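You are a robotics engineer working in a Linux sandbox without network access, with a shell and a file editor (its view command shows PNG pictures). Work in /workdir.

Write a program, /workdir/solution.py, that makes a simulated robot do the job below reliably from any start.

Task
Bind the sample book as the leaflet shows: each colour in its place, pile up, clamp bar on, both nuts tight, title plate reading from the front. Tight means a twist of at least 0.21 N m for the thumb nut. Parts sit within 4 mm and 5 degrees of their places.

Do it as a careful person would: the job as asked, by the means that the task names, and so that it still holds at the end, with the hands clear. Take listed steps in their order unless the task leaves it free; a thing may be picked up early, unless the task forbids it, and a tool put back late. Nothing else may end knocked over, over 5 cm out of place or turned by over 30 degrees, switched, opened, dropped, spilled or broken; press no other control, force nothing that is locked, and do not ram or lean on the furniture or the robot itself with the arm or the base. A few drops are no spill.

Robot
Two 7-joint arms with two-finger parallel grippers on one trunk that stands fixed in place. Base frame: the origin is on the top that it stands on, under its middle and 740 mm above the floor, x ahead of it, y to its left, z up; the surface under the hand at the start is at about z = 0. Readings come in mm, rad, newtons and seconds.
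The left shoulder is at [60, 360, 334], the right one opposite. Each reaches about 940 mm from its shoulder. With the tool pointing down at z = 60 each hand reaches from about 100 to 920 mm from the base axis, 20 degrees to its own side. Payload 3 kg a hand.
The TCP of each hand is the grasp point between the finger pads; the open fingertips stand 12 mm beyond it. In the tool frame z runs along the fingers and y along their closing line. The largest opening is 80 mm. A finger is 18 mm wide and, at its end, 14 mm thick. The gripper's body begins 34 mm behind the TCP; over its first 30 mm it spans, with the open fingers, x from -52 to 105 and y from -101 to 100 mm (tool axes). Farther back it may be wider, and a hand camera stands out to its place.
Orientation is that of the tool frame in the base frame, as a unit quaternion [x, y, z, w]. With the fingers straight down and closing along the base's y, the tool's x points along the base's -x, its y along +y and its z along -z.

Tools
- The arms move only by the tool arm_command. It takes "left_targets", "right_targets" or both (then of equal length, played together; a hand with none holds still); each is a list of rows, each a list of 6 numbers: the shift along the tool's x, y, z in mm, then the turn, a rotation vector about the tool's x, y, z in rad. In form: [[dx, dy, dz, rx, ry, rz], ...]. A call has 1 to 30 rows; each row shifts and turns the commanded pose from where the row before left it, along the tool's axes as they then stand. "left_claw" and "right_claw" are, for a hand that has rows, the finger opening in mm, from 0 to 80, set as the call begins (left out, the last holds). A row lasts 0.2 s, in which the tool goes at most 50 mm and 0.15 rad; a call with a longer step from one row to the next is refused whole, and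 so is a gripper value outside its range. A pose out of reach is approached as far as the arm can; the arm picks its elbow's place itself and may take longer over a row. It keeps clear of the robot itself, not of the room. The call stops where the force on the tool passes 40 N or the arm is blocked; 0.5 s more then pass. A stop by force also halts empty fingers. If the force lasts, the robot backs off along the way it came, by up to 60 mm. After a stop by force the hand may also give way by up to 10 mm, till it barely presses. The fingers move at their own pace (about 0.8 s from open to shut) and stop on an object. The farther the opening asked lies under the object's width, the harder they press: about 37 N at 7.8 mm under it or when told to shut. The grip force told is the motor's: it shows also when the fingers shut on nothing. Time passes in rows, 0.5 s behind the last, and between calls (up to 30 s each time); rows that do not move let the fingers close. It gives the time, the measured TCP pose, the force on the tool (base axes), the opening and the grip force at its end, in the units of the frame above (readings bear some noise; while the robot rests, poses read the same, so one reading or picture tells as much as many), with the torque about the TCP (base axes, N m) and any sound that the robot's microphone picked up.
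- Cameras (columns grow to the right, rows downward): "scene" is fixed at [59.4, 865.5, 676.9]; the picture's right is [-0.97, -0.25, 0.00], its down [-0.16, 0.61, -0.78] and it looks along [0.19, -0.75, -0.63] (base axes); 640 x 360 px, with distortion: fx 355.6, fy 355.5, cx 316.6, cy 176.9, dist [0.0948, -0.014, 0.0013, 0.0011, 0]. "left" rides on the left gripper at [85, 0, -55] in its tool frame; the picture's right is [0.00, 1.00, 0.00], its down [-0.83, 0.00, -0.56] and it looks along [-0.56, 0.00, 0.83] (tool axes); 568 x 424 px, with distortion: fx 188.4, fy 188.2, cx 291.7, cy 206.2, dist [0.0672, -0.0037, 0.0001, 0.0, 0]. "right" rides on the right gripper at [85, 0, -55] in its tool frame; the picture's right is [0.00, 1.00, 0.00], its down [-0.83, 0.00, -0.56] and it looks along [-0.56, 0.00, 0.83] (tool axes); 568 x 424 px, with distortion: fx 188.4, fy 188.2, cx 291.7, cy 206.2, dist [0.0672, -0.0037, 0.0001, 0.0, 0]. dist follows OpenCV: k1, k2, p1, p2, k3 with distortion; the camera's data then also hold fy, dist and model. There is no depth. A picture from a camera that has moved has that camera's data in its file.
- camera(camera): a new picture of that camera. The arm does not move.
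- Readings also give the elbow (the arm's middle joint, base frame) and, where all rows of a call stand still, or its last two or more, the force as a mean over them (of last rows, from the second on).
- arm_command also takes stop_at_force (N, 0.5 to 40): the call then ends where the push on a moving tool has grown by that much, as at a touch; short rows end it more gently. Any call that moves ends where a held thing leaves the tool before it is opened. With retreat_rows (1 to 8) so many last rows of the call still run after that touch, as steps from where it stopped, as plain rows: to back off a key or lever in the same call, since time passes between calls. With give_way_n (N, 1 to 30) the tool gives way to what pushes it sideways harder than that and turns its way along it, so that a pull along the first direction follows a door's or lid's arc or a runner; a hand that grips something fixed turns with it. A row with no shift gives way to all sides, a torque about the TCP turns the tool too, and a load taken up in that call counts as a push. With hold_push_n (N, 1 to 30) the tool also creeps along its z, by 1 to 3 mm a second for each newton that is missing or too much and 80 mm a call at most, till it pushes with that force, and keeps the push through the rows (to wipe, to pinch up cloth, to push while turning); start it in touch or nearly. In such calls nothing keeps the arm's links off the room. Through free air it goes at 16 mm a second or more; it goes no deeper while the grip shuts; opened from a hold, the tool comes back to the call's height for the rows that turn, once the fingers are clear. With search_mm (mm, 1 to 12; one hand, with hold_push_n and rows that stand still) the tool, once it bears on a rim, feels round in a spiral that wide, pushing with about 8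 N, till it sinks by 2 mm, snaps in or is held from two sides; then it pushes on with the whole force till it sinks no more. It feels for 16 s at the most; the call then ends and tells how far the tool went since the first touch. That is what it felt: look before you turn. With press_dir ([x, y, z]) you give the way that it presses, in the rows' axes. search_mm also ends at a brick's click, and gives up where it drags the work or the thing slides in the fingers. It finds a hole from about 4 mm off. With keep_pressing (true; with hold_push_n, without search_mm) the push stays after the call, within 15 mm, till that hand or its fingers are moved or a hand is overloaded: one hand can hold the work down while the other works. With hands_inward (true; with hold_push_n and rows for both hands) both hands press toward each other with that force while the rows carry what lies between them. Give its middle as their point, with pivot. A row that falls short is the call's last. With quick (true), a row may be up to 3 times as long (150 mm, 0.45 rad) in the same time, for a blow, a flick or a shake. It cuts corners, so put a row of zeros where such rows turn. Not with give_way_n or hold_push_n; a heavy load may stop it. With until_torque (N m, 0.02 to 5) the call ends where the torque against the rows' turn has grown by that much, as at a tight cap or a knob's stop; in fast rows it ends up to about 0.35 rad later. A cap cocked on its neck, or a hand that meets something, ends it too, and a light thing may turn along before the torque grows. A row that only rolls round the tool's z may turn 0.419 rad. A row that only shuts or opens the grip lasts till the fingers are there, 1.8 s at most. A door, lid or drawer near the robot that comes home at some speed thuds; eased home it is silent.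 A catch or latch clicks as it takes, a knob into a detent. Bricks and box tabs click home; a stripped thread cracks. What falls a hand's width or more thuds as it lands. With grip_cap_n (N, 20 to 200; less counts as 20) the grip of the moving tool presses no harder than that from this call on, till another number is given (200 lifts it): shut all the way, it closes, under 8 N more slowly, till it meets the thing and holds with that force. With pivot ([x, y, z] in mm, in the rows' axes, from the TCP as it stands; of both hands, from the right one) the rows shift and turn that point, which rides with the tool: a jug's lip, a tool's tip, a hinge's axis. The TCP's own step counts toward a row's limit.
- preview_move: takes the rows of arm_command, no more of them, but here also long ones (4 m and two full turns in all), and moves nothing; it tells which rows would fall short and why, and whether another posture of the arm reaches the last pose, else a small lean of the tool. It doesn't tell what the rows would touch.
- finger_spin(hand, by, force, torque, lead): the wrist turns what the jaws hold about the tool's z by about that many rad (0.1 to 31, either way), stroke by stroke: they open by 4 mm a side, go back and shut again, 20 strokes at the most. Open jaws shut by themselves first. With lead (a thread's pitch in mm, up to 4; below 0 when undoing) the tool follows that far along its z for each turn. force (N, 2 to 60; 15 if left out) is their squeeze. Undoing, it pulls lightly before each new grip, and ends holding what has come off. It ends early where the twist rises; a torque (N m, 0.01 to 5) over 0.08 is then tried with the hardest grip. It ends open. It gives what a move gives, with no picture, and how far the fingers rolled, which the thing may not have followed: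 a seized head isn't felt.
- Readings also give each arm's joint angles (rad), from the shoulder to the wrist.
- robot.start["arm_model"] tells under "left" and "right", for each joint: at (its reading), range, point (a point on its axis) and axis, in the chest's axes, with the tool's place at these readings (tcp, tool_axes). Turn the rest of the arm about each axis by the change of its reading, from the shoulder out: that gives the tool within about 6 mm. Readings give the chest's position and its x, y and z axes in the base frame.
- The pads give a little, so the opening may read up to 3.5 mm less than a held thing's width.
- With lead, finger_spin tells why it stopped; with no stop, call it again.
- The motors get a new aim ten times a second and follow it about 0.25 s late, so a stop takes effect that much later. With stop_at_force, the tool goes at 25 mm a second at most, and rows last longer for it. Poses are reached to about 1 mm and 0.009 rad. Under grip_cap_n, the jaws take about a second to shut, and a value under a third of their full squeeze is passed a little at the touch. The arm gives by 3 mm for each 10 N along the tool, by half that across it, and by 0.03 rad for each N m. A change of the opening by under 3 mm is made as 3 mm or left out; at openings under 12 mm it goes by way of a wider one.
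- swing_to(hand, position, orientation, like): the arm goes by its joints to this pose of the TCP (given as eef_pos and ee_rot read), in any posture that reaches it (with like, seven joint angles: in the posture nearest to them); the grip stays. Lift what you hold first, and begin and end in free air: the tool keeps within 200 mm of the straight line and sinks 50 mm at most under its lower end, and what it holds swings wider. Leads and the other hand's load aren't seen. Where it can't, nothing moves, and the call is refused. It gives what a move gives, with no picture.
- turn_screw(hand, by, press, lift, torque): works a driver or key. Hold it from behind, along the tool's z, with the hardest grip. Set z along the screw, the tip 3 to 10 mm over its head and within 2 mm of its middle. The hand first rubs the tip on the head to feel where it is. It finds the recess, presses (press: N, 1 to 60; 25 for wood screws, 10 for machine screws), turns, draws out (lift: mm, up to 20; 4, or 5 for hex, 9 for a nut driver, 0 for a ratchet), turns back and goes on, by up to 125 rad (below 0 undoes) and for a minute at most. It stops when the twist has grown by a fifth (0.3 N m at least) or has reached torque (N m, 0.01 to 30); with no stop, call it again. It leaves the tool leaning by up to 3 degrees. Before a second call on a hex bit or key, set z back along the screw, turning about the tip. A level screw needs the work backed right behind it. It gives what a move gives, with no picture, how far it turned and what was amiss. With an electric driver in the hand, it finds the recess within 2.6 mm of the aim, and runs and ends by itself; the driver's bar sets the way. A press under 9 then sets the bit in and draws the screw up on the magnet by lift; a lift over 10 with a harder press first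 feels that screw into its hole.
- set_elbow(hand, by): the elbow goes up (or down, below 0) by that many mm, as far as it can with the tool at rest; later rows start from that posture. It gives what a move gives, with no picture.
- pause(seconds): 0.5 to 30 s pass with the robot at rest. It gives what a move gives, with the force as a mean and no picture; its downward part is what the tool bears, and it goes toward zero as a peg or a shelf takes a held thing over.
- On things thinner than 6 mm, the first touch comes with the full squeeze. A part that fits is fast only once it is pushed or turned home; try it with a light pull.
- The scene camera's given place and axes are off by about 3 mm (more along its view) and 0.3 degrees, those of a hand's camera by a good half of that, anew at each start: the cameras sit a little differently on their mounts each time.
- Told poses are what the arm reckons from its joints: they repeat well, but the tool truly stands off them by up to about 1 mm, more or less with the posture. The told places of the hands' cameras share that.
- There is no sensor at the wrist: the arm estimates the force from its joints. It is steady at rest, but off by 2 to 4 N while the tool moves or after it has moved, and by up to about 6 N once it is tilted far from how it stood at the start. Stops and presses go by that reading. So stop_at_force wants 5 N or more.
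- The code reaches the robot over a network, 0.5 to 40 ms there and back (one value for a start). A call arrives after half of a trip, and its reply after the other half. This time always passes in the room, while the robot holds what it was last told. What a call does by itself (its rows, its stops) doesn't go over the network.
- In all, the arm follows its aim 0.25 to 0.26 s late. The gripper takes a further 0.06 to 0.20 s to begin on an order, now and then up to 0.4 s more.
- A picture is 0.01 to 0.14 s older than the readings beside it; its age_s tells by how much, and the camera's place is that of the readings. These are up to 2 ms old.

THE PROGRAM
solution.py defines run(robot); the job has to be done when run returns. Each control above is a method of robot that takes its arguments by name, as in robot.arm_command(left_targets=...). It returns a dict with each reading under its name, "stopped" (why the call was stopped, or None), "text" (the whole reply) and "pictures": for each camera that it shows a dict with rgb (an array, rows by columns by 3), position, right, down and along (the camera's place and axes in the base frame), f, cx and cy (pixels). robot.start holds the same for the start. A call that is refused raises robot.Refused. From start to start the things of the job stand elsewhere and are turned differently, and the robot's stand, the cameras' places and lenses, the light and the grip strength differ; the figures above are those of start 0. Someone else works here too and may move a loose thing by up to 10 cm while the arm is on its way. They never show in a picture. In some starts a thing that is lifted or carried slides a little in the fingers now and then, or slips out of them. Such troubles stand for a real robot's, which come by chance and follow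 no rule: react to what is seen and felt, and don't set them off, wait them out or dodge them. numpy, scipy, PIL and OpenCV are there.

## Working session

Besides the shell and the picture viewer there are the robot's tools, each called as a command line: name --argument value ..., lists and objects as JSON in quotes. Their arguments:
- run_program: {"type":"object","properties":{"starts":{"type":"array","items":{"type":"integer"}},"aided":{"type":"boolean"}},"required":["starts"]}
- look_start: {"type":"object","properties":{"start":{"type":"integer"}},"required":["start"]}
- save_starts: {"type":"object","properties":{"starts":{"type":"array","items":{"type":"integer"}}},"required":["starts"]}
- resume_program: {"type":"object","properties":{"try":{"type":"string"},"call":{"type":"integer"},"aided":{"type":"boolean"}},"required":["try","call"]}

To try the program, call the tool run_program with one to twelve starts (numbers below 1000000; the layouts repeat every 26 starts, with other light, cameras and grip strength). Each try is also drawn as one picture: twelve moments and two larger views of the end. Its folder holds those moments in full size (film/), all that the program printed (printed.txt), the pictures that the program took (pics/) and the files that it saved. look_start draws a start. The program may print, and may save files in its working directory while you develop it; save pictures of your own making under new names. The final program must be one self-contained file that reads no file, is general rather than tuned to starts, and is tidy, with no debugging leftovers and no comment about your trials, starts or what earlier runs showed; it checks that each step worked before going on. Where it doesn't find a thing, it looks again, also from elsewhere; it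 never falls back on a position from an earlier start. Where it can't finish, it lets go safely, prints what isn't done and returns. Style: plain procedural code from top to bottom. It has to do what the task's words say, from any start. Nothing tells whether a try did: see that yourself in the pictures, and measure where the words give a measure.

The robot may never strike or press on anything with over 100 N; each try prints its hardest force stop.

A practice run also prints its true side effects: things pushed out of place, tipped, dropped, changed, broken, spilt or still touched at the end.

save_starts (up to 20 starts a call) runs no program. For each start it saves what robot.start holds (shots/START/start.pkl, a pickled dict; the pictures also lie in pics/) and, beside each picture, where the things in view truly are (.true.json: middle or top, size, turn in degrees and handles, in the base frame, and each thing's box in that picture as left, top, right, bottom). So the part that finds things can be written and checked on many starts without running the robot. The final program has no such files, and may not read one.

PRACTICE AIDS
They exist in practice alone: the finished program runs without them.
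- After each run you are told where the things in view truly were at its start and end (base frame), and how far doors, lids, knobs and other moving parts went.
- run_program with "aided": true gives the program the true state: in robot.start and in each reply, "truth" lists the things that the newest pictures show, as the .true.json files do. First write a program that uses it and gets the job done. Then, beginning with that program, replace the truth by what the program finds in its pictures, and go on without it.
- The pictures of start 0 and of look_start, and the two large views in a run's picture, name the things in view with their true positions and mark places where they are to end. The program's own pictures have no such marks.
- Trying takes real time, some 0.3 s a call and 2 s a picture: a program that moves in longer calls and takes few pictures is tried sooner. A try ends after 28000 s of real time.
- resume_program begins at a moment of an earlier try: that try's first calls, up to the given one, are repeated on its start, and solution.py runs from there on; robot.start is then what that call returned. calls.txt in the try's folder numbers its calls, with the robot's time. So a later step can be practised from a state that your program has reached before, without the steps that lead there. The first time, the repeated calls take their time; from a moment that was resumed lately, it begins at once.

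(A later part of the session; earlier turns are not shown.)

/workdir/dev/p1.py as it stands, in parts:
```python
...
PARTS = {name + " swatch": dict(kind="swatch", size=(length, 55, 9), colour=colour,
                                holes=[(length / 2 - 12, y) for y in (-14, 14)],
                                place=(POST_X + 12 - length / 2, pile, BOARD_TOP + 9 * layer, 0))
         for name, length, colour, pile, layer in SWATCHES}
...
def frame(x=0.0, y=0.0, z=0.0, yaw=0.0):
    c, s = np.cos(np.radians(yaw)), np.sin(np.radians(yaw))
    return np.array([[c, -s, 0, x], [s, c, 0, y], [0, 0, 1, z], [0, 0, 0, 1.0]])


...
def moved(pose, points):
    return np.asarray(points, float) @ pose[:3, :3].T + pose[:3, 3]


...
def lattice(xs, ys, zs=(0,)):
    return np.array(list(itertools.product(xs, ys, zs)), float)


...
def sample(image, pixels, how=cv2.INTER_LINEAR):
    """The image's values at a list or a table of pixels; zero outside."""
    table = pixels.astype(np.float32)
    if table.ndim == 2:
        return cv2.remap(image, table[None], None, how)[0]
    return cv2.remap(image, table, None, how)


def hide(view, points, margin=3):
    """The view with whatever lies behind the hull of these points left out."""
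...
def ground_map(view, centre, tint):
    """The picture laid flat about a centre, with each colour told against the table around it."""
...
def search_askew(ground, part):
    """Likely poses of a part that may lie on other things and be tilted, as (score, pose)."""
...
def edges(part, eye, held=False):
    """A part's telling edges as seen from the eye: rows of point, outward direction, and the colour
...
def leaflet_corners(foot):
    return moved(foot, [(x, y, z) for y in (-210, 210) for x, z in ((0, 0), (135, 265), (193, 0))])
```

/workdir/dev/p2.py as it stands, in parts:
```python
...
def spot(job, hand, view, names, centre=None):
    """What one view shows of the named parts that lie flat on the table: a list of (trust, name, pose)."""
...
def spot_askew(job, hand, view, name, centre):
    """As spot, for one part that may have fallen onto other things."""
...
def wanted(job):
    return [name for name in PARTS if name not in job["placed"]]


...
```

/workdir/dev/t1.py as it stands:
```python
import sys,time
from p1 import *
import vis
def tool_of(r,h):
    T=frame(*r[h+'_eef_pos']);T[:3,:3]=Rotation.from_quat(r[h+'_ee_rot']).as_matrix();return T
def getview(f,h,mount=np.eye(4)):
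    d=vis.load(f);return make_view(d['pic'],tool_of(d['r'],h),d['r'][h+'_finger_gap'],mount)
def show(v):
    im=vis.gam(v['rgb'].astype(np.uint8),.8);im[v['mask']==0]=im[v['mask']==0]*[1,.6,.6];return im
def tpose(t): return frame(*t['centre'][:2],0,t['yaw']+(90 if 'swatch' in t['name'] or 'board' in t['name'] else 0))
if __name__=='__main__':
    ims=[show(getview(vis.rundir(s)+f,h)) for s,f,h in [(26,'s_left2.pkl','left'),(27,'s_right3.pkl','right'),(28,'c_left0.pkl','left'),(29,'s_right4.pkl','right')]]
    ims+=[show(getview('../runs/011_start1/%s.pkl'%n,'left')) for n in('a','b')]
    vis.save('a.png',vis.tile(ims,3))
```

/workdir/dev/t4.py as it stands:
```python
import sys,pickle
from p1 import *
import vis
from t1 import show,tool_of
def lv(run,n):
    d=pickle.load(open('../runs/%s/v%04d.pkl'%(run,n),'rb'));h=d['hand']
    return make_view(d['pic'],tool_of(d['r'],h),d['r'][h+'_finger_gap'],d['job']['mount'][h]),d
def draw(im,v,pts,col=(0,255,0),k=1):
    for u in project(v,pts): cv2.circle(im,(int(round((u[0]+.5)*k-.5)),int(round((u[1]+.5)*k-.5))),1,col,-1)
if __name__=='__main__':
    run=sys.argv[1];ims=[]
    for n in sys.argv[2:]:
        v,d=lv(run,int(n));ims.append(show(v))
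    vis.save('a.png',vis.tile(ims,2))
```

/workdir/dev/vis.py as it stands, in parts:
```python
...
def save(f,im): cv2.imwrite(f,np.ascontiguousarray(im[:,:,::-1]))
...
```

run_program --starts '[104,109]' --aided true

```text
start 104: the program ran to its end; ended at 423 s after 257 calls; force stops 0; side effects: none; picture: runs/037_start104/film.png
truly, at the start (base frame, mm): grey swatch middle [432.0, -229.0, 5.0], turned 3.0 degrees; brown swatch middle [429.0, 148.0, 5.0], turned -90.0 degrees; red swatch middle [397.0, 499.0, 5.0], turned -98.0 degrees; blue swatch middle [340.0, -309.0, 5.0], turned -175.0 degrees; beige swatch middle [554.0, -339.0, 5.0], turned -152.0 degrees; orange swatch middle [467.0, 328.0, 5.0], turned -89.0 degrees; green swatch middle [148.0, -101.0, 5.0], turned -80.0 degrees; purple swatch middle [109.0, 46.0, 5.0], turned -36.0 degrees; black swatch middle [440.0, 241.0, 5.0], turned -71.0 degrees; yellow swatch middle [221.0, -203.0, 5.0], turned -34.0 degrees; clamp bar middle [348.0, 398.0, 5.0], turned -6.0 degrees; title plate middle [365.0, -505.0, 7.0], turned 125.0 degrees; thumb nut middle [304.0, 232.0, 8.0], turned 94.0 degrees; thumb nut middle [225.0, -293.0, 8.0], turned 59.0 degrees; leaflet middle [629.0, -15.0, 133.0], turned -90.0 degrees; sample board middle [340.0, -15.0, 39.0], turned -90.0 degrees
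truly, at the end (base frame, mm): 
truly, parts that move: kit box inner wall turns from 90 (shut) to 0 (open) degrees: -0 at the start, -0 to -0 on the way, -0 at the end

start 109: the program ran to its end; ended at 384 s after 302 calls; force stops 0; side effects: none; picture: runs/037_start109/film.png
truly, at the start (base frame, mm): grey swatch middle [381.0, -119.0, 5.0], turned -81.0 degrees; brown swatch middle [403.0, 205.0, 5.0], turned -95.0 degrees; red swatch middle [459.0, 302.0, 5.0], turned -86.0 degrees; blue swatch middle [339.0, -225.0, 5.0], turned -75.0 degrees; beige swatch middle [592.0, -254.0, 5.0], turned -107.0 degrees; orange swatch middle [375.0, 419.0, 5.0], turned -127.0 degrees; green swatch middle [214.0, -120.0, 5.0], turned -93.0 degrees; purple swatch middle [257.0, 375.0, 5.0], turned -166.0 degrees; black swatch middle [132.0, 184.0, 5.0], turned -158.0 degrees; yellow swatch middle [134.0, 14.0, 5.0], turned -46.0 degrees; clamp bar middle [380.0, 560.0, 5.0], turned -10.0 degrees; title plate middle [262.0, -374.0, 7.0], turned 179.0 degrees; thumb nut middle [337.0, 281.0, 8.0], turned 83.0 degrees; thumb nut middle [213.0, -283.0, 8.0], turned -163.0 degrees; leaflet middle [626.0, 33.0, 133.0], turned -90.0 degrees; sample board middle [340.0, 35.0, 39.0], turned -90.0 degrees
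truly, at the end (base frame, mm): grey swatch middle [381.0, -119.0, 5.0], turned -81.0 degrees; brown swatch middle [390.0, -342.0, 5.0], turned 135.0 degrees; red swatch middle [459.0, 302.0, 5.0], turned -86.0 degrees; blue swatch middle [339.0, -225.0, 5.0], turned -75.0 degrees; beige swatch middle [592.0, -254.0, 5.0], turned -107.0 degrees; orange swatch middle [375.0, 419.0, 5.0], turned -127.0 degrees; green swatch middle [214.0, -120.0, 5.0], turned -93.0 degrees; purple swatch middle [257.0, 375.0, 5.0], turned -166.0 degrees; black swatch middle [398.0, -246.0, 14.0], turned -180.0 degrees; yellow swatch middle [385.0, 194.0, 5.0], turned 0.0 degrees; clamp bar middle [380.0, 560.0, 5.0], turned -10.0 degrees; title plate middle [480.0, 473.0, 7.0], turned 180.0 degrees; thumb nut middle [337.0, 281.0, 8.0], turned 83.0 degrees; thumb nut middle [213.0, -283.0, 8.0], turned -163.0 degrees; sample board middle [340.0, 35.0, 39.0], turned -90.0 degrees; pink tin middle [310.0, 848.0, 9.0], turned -90.0 degrees
```

```bash
cd /workdir; for s in 104 109; do awk '/loose/{f=1} f' runs/037_start$s/log.txt | cut -c1-200 | awk '!/preview/ || n++<2' | grep -v "^ *pic" | head -75; done; ls runs/037_start104/pics | grep scene.png | tr '\n' ' '
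```

```text
 loose 14 missing () [339.8 -14.8 -0.0 y-0.3 t0.1] [529.9 -16.6 0.0 y0.0 t0.0]
>take title plate #63
 reach_for title plate False -> (right,[0.0 0.0 17.0 y180.0 t-0.0],44,None)
 see title plate True [364.6 -504.9 0.0 y125.0 t0.0] truth (365.00,-505.00,7.00) 125.00 0
take -> (right,[0.6 -0.0 18.1 y-179.9 t-0.2])
HO [380.0 -11.6 299.4 y89.7 t89.8] [380.0 10.5 327.4 y-90.0 t90.0]
joints left [ 1.8 -0.7 -1.2  2.7  1.8  0.7 -2.7] (171.00,512.80,599.90)
joints right [ 1.1 -0.2 -0.6  2.7  2.   1.2 -2.7] (108.10,-370.70,656.80)
gap True 23.10 (0.10,3.00,-4.30) (-1.10,-2.50,4.50)
joints right [ 0.2 -0.6  0.   2.8  0.   0.9 -1.4] (-51.10,-379.10,641.10)
joints left [ 0.3 -0.6 -0.1  2.8 -0.1  0.9 -1.3] (-44.00,407.00,640.10)
>lay_down left title plate [-27.4 0.0 17.0 y-180.0 t-0.0] #91
 see title plate True [558.3 435.7 0.0 y89.4 t0.0]
lay_down -> None
joints [ 0.2  0.3 -0.2  2.4  0.2  0.4 -1.8] (238.20,351.00,608.10)
>take brown swatch #105
 reach_for brown swatch False -> (left,[-34.5 0.0 14.0 y-0.0 t-0.0],67,None)
 see brown swatch True [429.6 148.0 0.0 y-0.8 t0.0]
take -> (left,[-34.6 0.1 13.8 y0.2 t-0.3])
HO [380.1 9.3 265.4 y-90.0 t89.7] [380.0 -9.5 293.4 y90.0 t90.0]
joints left [ 2.  -1.7 -1.7  2.8  0.1 -0.1 -1.8] (267.00,608.10,289.20)
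joints right [ 1.3 -0.2 -0.8  2.7  1.9  1.2 -2.7] (118.00,-372.00,655.10)
gap True 54.70 (2.00,-1.40,4.60) (-2.70,2.80,-4.90)
joints left [ 0.7 -0.7 -0.6  2.8 -0.4  1.  -1. ] (-20.90,490.90,622.10)
joints right [ 0.2 -0.6 -0.   2.8 -0.   0.9 -1.4] (-50.90,-385.90,640.00)
>lay_down right brown swatch [-6.6 0.0 14.0 y-0.0 t-0.0] #127
 see brown swatch False 
lay_down -> None
joints [-0.   0.  -0.1  2.8  0.   0.3 -1. ] (158.00,-375.00,645.00)
>take yellow swatch #141
 reach_for yellow swatch False -> (left,[0.0 0.0 14.0 y180.0 t-0.0],75,None)
 see yellow swatch True [220.9 -202.5 0.0 y55.5 t0.0]
take -> (left,[0.2 -0.4 13.3 y-180.0 t0.2])
HO [380.4 8.8 299.8 y-89.9 t-89.8] [380.0 -9.5 327.8 y90.0 t90.0]
joints left [ 2.  -1.6 -1.5  2.8  0.6 -0.2 -2.1] (273.90,606.10,316.00)
joints right [ 1.8 -0.8 -1.3  2.7  1.7  0.6 -2.8] (193.90,-539.10,571.90)
gap True 55.10 (2.60,-6.00,4.90) (-1.70,6.20,-4.40)
joints left [ 0.6 -0.6 -0.4  2.8 -0.3  0.9 -1.2] (-31.90,450.00,634.00)
joints right [ 0.4 -0.6 -0.2  2.8 -0.1  0.9 -1.3] (-43.00,-410.00,640.00)
>lay_down right yellow swatch [-27.8 0.0 14.0 y-180.0 t-0.0] #167
 see yellow swatch True [384.4 -352.3 12.3 y-91.6 t5.9] truth (514.00,-481.00,5.00) 0.00 180
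lay_down -> None
joints [ 0.2  0.3 -0.3  2.5  0.2  0.4 -1.9] (219.00,-362.20,619.10)
>take black swatch #181
 reach_for black swatch False -> (left,[0.0 0.0 14.0 y-0.0 t-0.0],75,None)
 see black swatch True [440.2 241.7 0.0 y18.4 t0.0]
take -> (left,[0.2 -0.2 14.5 y0.3 t0.0])
HO [379.8 10.0 300.2 y-90.2 t-90.0] [380.0 -9.5 272.2 y90.0 t90.0]
joints left [ 1.9 -0.8 -1.4  2.7  1.8  0.7 -2.8] (206.00,529.00,572.80)
joints right [ 2.  -1.7 -1.7  2.8  0.2 -0.1 -1.9] (270.10,-608.10,296.20)
gap True 55.10 (-0.50,1.90,5.20) (-1.50,-2.00,-5.00)
joints left [ 0.4 -0.6 -0.1  2.8 -0.1  0.9 -1.3] (-44.10,410.10,639.00)
joints right [ 0.7 -0.7 -0.5  2.8 -0.4  1.  -1.1] (-26.00,-480.00,626.10)
>lay_down right black swatch [-27.8 0.0 14.0 y-0.0 t-0.0] #205
 see black swatch True [512.9 -486.1 11.5 y90.5 t0.9]
lay_down -> None
joints [ 0.5  0.4 -0.7  2.4  0.5  0.5 -2.3] (237.00,-328.90,606.90)
cpu 50.98
 loose 14 missing () [339.2 34.2 0.0 y-0.1 t0.1] [526.2 29.8 0.0 y0.0 t0.0]
>take title plate #63
 preview: left hand would fall short: row 15, 16, 17, 18 (row 15: the arm would meet the other arm; short by 28.0 mm and 0.035 rad; another posture of the arm reaches the last pose
 preview: left hand would fall short: row 13, 14, 15, 16, 17, 18 (row 13: the arm would meet the other arm; short by 3.0 mm and 0.0 rad; another posture of the arm reaches the last
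 travel FAILED left [262.0 -374.0 87.0 y179.0 t-0.0]
 travel FAILED left [262.0 -374.0 87.0 y179.0 t-0.0]
 travel FAILED left [249.7 -373.8 87.0 y179.0 t-0.0]
 travel FAILED left [274.2 -374.2 87.0 y179.0 t-0.0]
 travel FAILED left [271.7 -374.2 87.5 y179.0 t-8.0]
 reach_for title plate False -> (right,[0.0 0.0 19.6 y180.0 t23.0],36,None)
 see title plate True [261.9 -374.0 0.0 y178.9 t0.0] truth (262.00,-374.00,7.00) 179.00 0
take -> (right,[0.5 -0.0 19.5 y179.9 t23.4])
HO [380.0 -13.0 299.5 y90.2 t-66.6] [380.0 10.5 327.5 y-90.0 t90.0]
joints left [ 0.8 -0.2 -0.3  2.7  1.9  1.2 -2.6] (82.90,376.20,659.00)
joints right [ 0.8 -0.3 -0.2  2.7  1.7  0.8 -2.3] (59.90,-377.80,660.10)
gap True 23.00 (-0.60,-1.90,0.50) (3.60,-2.00,-1.20)
joints right [ 0.1 -0.6  0.2  2.8  0.1  0.9 -1.4] (-57.00,-354.00,638.90)
joints left [ 0.1 -0.6  0.2  2.8  0.1  0.9 -1.4] (-55.00,356.90,639.80)
>lay_down left title plate [-27.5 0.0 17.0 y180.0 t-0.0] #146
 see title plate True [482.6 470.5 0.0 y179.6 t0.0] truth (480.00,473.00,7.00) 180.00 180
lay_down -> None
joints [-0.3  0.2  0.   2.5 -0.   0.4 -0.2] (209.90,402.20,621.00)
>take brown swatch #160
 reach_for brown swatch False -> (left,[0.0 0.0 14.0 y-0.0 t-0.0],75,None)
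 see brown swatch True [402.3 203.6 0.0 y-4.9 t0.0] truth (403.00,205.00,5.00) -95.00 0
take -> (left,[-0.5 0.0 13.2 y0.0 t0.2])
HO [380.0 8.7 299.5 y-89.9 t-89.8] [380.0 -9.5 327.5 y90.0 t90.0]
joints left [ 1.2 -0.2 -0.8  2.7  2.   1.2 -2.7] (114.10,377.00,656.00)
joints right [ 0.9 -0.2 -0.4  2.7  2.   1.2 -2.6] (84.10,-378.10,659.00)
gap True 55.00 (2.80,-0.80,-2.60) (-1.40,-1.90,1.30)
joints left [ 0.2 -0.6 -0.   2.8 -0.   0.9 -1.4] (-49.10,385.90,640.90)
joints right [ 0.1 -0.6  0.1  2.8  0.1  0.9 -1.4] (-53.90,-359.10,639.90)
>lay_down right brown swatch [27.5 0.0 14.0 y-0.0 t-0.0] #185
 see brown swatch False  truth (390.00,-342.00,5.00) 135.00 180
lay_down -> None
joints [-0.2  0.   0.3  2.9 -0.   0.2 -0.6] (156.00,-354.90,645.80)
>take yellow swatch #199
 reach_for yellow swatch False -> (right,[0.0 0.0 14.0 y-0.0 t-0.0],75,None)
 see yellow swatch True [133.2 13.1 0.0 y43.5 t0.0] truth (134.00,14.00,5.00) -46.00 0
take -> (right,[-0.6 -0.6 14.4 y-0.1 t-0.1])
HO [380.6 -9.9 299.4 y90.2 t89.9] [380.0 9.5 327.4 y-90.0 t90.0]
joints left [ 1.4 -0.3 -0.9  2.7  1.9  1.1 -2.6] (111.90,424.10,649.90)
joints right [ 1.1 -0.2 -0.7  2.7  1.9  1.2 -2.7] (111.00,-370.10,656.00)
gap True 55.00 (2.40,-0.50,0.80) (-0.90,-1.70,-3.40)
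joints right [ 0.2 -0.6  0.   2.8  0.   0.9 -1.4] (-51.90,-379.00,639.90)
joints left [ 0.2 -0.6 -0.   2.8 -0.   0.9 -1.3] (-50.00,390.90,640.00)
>lay_down left yellow swatch [27.4 0.0 14.0 y-0.0 t-0.0] #221
 see yellow swatch False  truth (385.00,194.00,5.00) 0.00 180
lay_down -> None
joints [ 0.4  0.1  0.1  2.8 -0.1  0.3 -1. ] (158.00,307.90,641.10)
>take black swatch #235
 reach_for black swatch False -> (right,[0.0 0.0 14.0 y180.0 t-0.0],75,None)
 see black swatch True [132.7 182.9 0.0 y-68.0 t0.0] truth (132.00,184.00,5.00) -158.00 0
take -> (right,[-0.8 0.5 13.6 y179.9 t-0.0])
HO [380.5 -9.1 300.8 y89.7 t90.0] [380.0 9.5 272.8 y-90.0 t90.0]
!! #257 t336 (391.80,-265.90,244.90) row 21 (right hand): the held thing left the tool 
!! heard: thud
travel FAILED right [380.0 -290.0 260.0 y90.0 t-0.0]
>lay_down right black swatch [-0.8 0.5 13.6 y179.9 t-0.0] #257
 see black swatch False  truth (398.00,-246.00,14.00) -180.00 0
lay_down -> None
cpu 52.20
000_scene.png 105_scene.png 149_scene.png 195_scene.png 238_scene.png 
```

```bash
cd /workdir/dev; grep "^pic\|^ pic" ../runs/037_start109/log.txt | tail -26 | cut -c1-60 | tr '\n' ';'; OMP_NUM_THREADS=1 python3 t4.py 037_start109 193 196 229 232 157 154
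```

```text
 pic 60 left [338.6 34.6 189.9 y-79.6 t0.0]; pic 63 left [338.7 34.0 189.4 y-169.7 t0.0]; pic 127 right [290.5 -375.3 83.6 y-1.3 t22.7]; pic 154 left [508.4 473.0 88.1 y-0.5 t0.3];pic 157 left [507.7 472.2 189.8 y14.1 t14.8];pic 160 left [508.8 472.9 189.6 y-75.6 t15.0]; pic 163 left [401.9 203.6 84.0 y-4.8 t-0.2]; pic 193 right [409.0 -323.0 83.6 y45.0 t-0.3];pic 196 right [409.3 -322.0 190.6 y5.9 t15.0];pic 199 right [409.3 -323.4 189.5 y96.2 t15.0]; pic 202 right [134.8 12.5 83.0 y43.7 t-0.2]; pic 229 left [384.9 167.4 84.4 y-90.0 t0.2];pic 232 left [385.0 166.6 191.0 y-30.5 t15.0];pic 235 left [384.9 167.2 189.1 y-120.7 t15.3]; pic 247 right [132.2 181.6 81.3 y111.9 t0.0]; pic 265 right [494.5 -382.4 82.2 y89.8 t-0.0];pic 270 left [260.5 706.3 339.7 y60.0 t35.2];pic 273 left [449.0 517.5 339.6 y22.1 t29.6];pic 276 left [555.3 429.5 349.9 y7.6 t8.5];pic 279 left [449.7 202.4 339.6 y-21.7 t29.8];pic 282 left [257.9 -11.2 339.2 y-62.1 t30.1];pic 287 right [259.5 -706.4 340.3 y-59.9 t34.9];pic 290 right [449.1 -517.8 339.5 y-22.0 t30.1];pic 293 right [556.0 -429.7 350.0 y-8.1 t8.2];pic 296 right [448.7 -202.8 339.7 y22.2 t30.0];pic 299 right [257.3 11.5 339.6 y62.1 t30.1];
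```

View /workdir/dev/a.png

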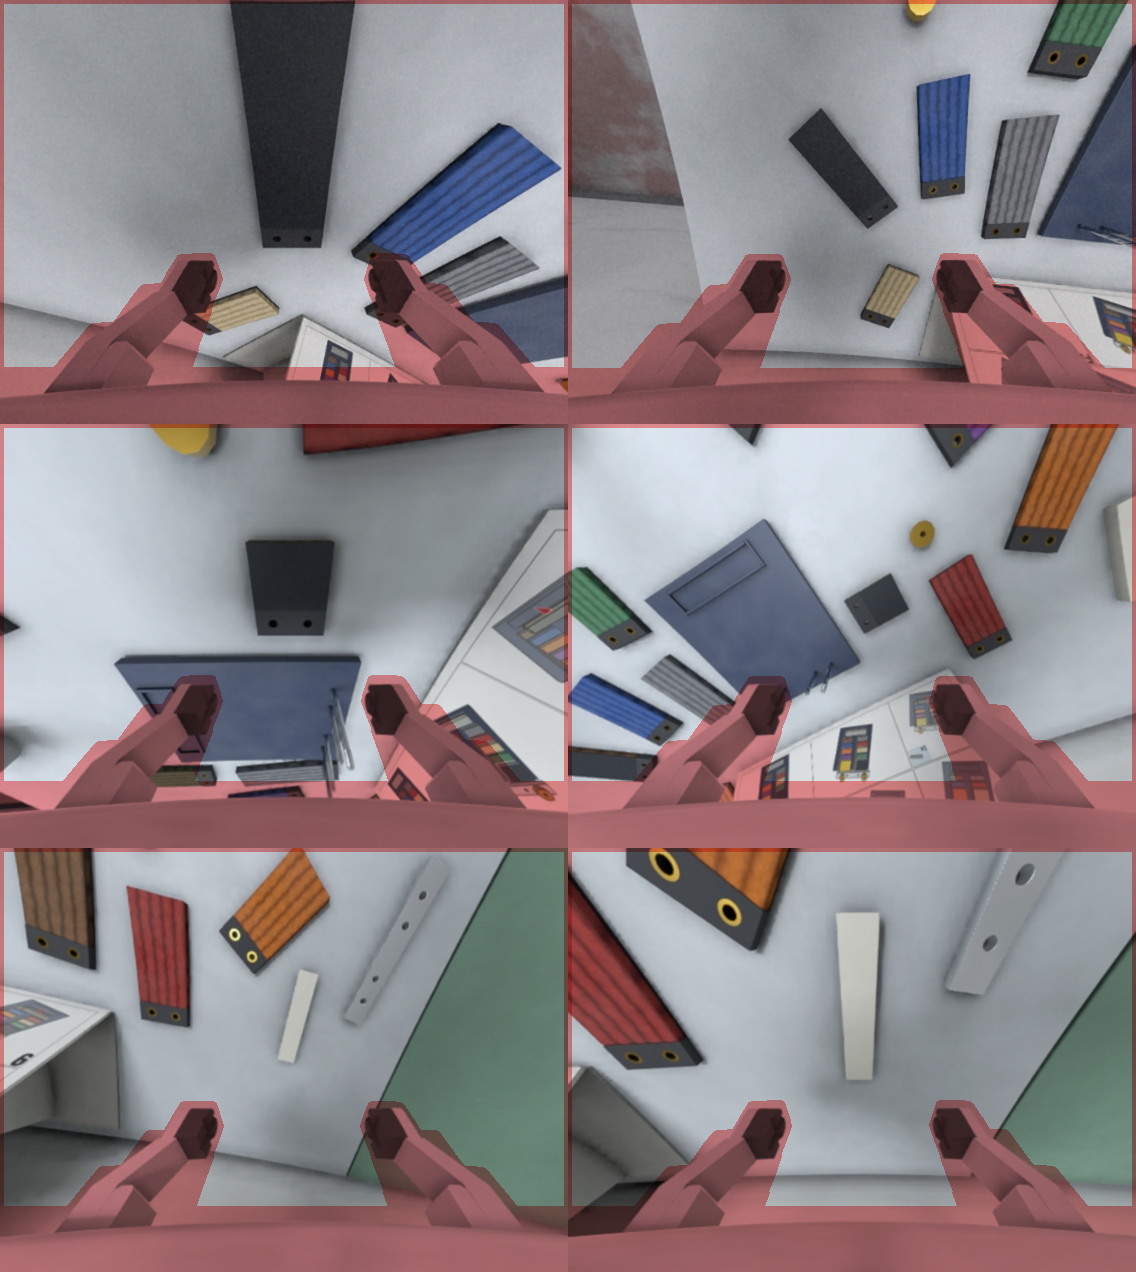

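View /workdir/runs/037_start104/pics/149_scene.png

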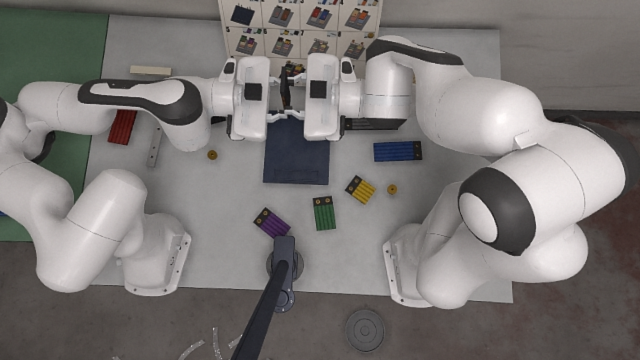

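```bash
cd /workdir/dev; grep -B1 "see yellow swatch True \[384" ../runs/037_start104/log.txt | head -1; cat > t36.py <<'E'
from held import *
v,d=lv('037_start104',175); job=d['job']; name='yellow swatch'; h=d['hand']
c=job['loose'][name][:2,3]; print(c)
print([(round(a,2),n,np.round(p[:3,3])) for a,n,p in spot(job,h,v,wanted(job),c)])
F=spot_askew(job,h,v,name,c)
print([(round(a,2),n,np.round(p[:3,3])) for a,n,p in F])
g=ground_map(hide(v,leaflet_corners(job['leaflet'])),c,job['tint'][h])
print([(round(s,2),np.round(p[:3,3])) for s,p in search_askew(g,PARTS[name])[:5]])
im=show(v)
for a,n,p in F: draw(im,v,moved(p,edges(PARTS[name],np.array([0,0,100.]))[:,:3]))
vis.save('a.png',im)
E
OMP_NUM_THREADS=1 python3 t36.py
```

```text
 pic 175 right [513.8 -453.8 88.0 y89.9 t-0.0]
[ 514.21770786 -481.20473892]
[(1.48, 'beige swatch', array([ 553., -339.,    0.]))]
[(np.float64(0.87), 'yellow swatch', array([ 384., -352.,   12.])), (np.float64(0.87), 'yellow swatch', array([ 384., -352.,   12.])), (np.float64(0.87), 'yellow swatch', array([ 385., -353.,   13.]))]
[(np.float64(0.38), array([ 381., -350.,    7.])), (np.float64(0.38), array([ 375., -346.,    3.])), (np.float64(0.38), array([ 382., -352.,    8.])), (np.float64(0.38), array([ 420., -412.,   52.])), (np.float64(0.38), array([ 377., -347.,    5.]))]
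```

View /workdir/dev/a.png

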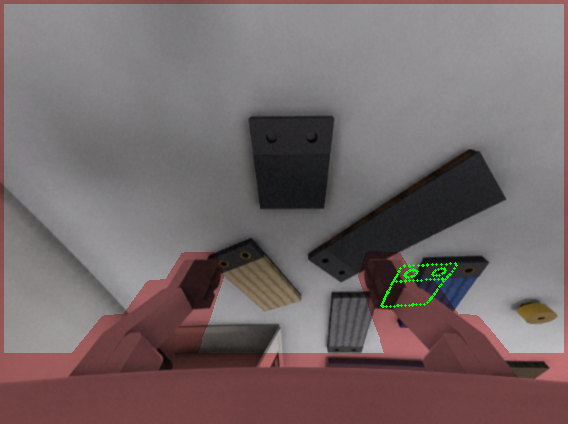

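```bash
cd /workdir/dev; cat > t37.py <<'E'
from held import *
for run,ns in [('037_start109',[154,157,160,193,196,199,229,232,235,270,273,276,279,290,293,296]),('034_start113',[757,760,763,767,773,796,813]),('037_start104',[175,178,181])]:
  for n in ns:
    v,d=lv(run,n); job=d['job']
    for t in d['truth']:
        if t['tilt']>170:
            part=PARTS[t['name']]; yaw=t['yaw']+(90 if 'swatch' in t['name'] else 0)
            g=ground_map(v,t['centre'],job['tint'][d['hand']])
            P=moved(frame(*t['centre'][:2],10,yaw),lattice(np.linspace(-.25,.25,5)*part['size'][0],(-3,0,3)))
            px=(P[:,:2]-g['origin'])/g['step']; ok=sample(g['seen'].astype(np.uint8),px,cv2.INTER_NEAREST)>0
            if ok.sum()>5: print(run[-3:],n,t['name'],np.round(np.median(sample(g['hue'],px)[ok],0),3),round(float(np.exp(np.median(sample(g['light'],px)[ok]))),2), 'table', np.round(np.percentile((g['hue'][...,0]-g['hue'][...,1])[g['seen']&(np.abs(g['light'])<.15)],[5,50,95]),3))
E
OMP_NUM_THREADS=1 python3 t37.py
```

```text
109 154 title plate [ 0.047 -0.096] 1.21 table [0.    0.009 0.017]
109 157 title plate [ 0.046 -0.094] 1.22 table [-0.003  0.008  0.049]
109 160 title plate [ 0.045 -0.094] 1.18 table [-0.004  0.006  0.047]
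109 193 brown swatch [-0.017  0.092] 0.21 table [-0.01   0.005  0.019]
109 196 brown swatch [-0.025  0.081] 0.25 table [-0.008  0.006  0.056]
109 199 brown swatch [-0.017  0.068] 0.22 table [-0.01   0.004  0.023]
109 229 yellow swatch [-0.038  0.074] 0.17 table [-0.005  0.002  0.078]
109 232 yellow swatch [-0.028  0.069] 0.27 table [-0.005  0.007  0.077]
109 235 yellow swatch [-0.019  0.057] 0.24 table [-0.006  0.003  0.078]
109 270 yellow swatch [-0.02   0.081] 0.28 table [-0.004  0.006  0.043]
109 270 title plate [ 0.047 -0.093] 1.2 table [-0.004  0.006  0.044]
109 273 yellow swatch [-0.021  0.063] 0.3 table [-0.005  0.006  0.077]
109 273 title plate [ 0.047 -0.093] 1.21 table [-0.006  0.006  0.076]
109 276 yellow swatch [-0.012  0.05 ] 0.33 table [0.    0.01  0.079]
109 276 title plate [ 0.047 -0.093] 1.23 table [0.001 0.012 0.076]
109 279 brown swatch [-0.036  0.085] 0.25 table [-0.008 -0.     0.078]
109 279 yellow swatch [-0.015  0.059] 0.31 table [-0.006  0.003  0.078]
109 279 title plate [ 0.048 -0.104] 1.2 table [-0.005  0.006  0.078]
109 290 brown swatch [-0.009  0.06 ] 0.29 table [-0.006  0.011  0.118]
109 293 brown swatch [-0.015  0.061] 0.31 table [-0.005  0.017  0.087]
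109 296 brown swatch [-0.027  0.062] 0.26 table [-0.007  0.008  0.082]
109 296 yellow swatch [-0.023  0.074] 0.25 table [-0.006  0.006  0.084]
113 757 title plate [ 0.05 -0.1 ] 1.18 table [-0.01   0.005  0.107]
113 760 title plate [ 0.062 -0.119] 1.11 table [-0.006  0.008  0.094]
113 763 title plate [ 0.05  -0.097] 1.19 table [-0.006  0.008  0.109]
113 767 title plate [ 0.054 -0.11 ] 1.14 table [-0.006  0.005  0.093]
113 773 title plate [ 0.047 -0.094] 1.18 table [-0.007  0.003  0.09 ]
113 796 title plate [ 0.046 -0.093] 1.15 table [-0.008  0.003  0.105]
113 813 title plate [ 0.045 -0.091] 1.17 table [-0.007  0.005  0.077]
104 175 brown swatch [0.004 0.091] 0.22 table [-0.001  0.012  0.029]
104 175 yellow swatch [-0.014  0.076] 0.19 table [-0.002  0.011  0.029]
104 178 brown swatch [-0.002  0.062] 0.26 table [-0.003  0.013  0.081]
104 178 yellow swatch [-0.01   0.068] 0.24 table [-0.002  0.016  0.082]
104 181 brown swatch [-0.005  0.065] 0.24 table [-0.006  0.01   0.059]
104 181 yellow swatch [-0.003  0.044] 0.22 table [-0.005  0.012  0.06 ]
```

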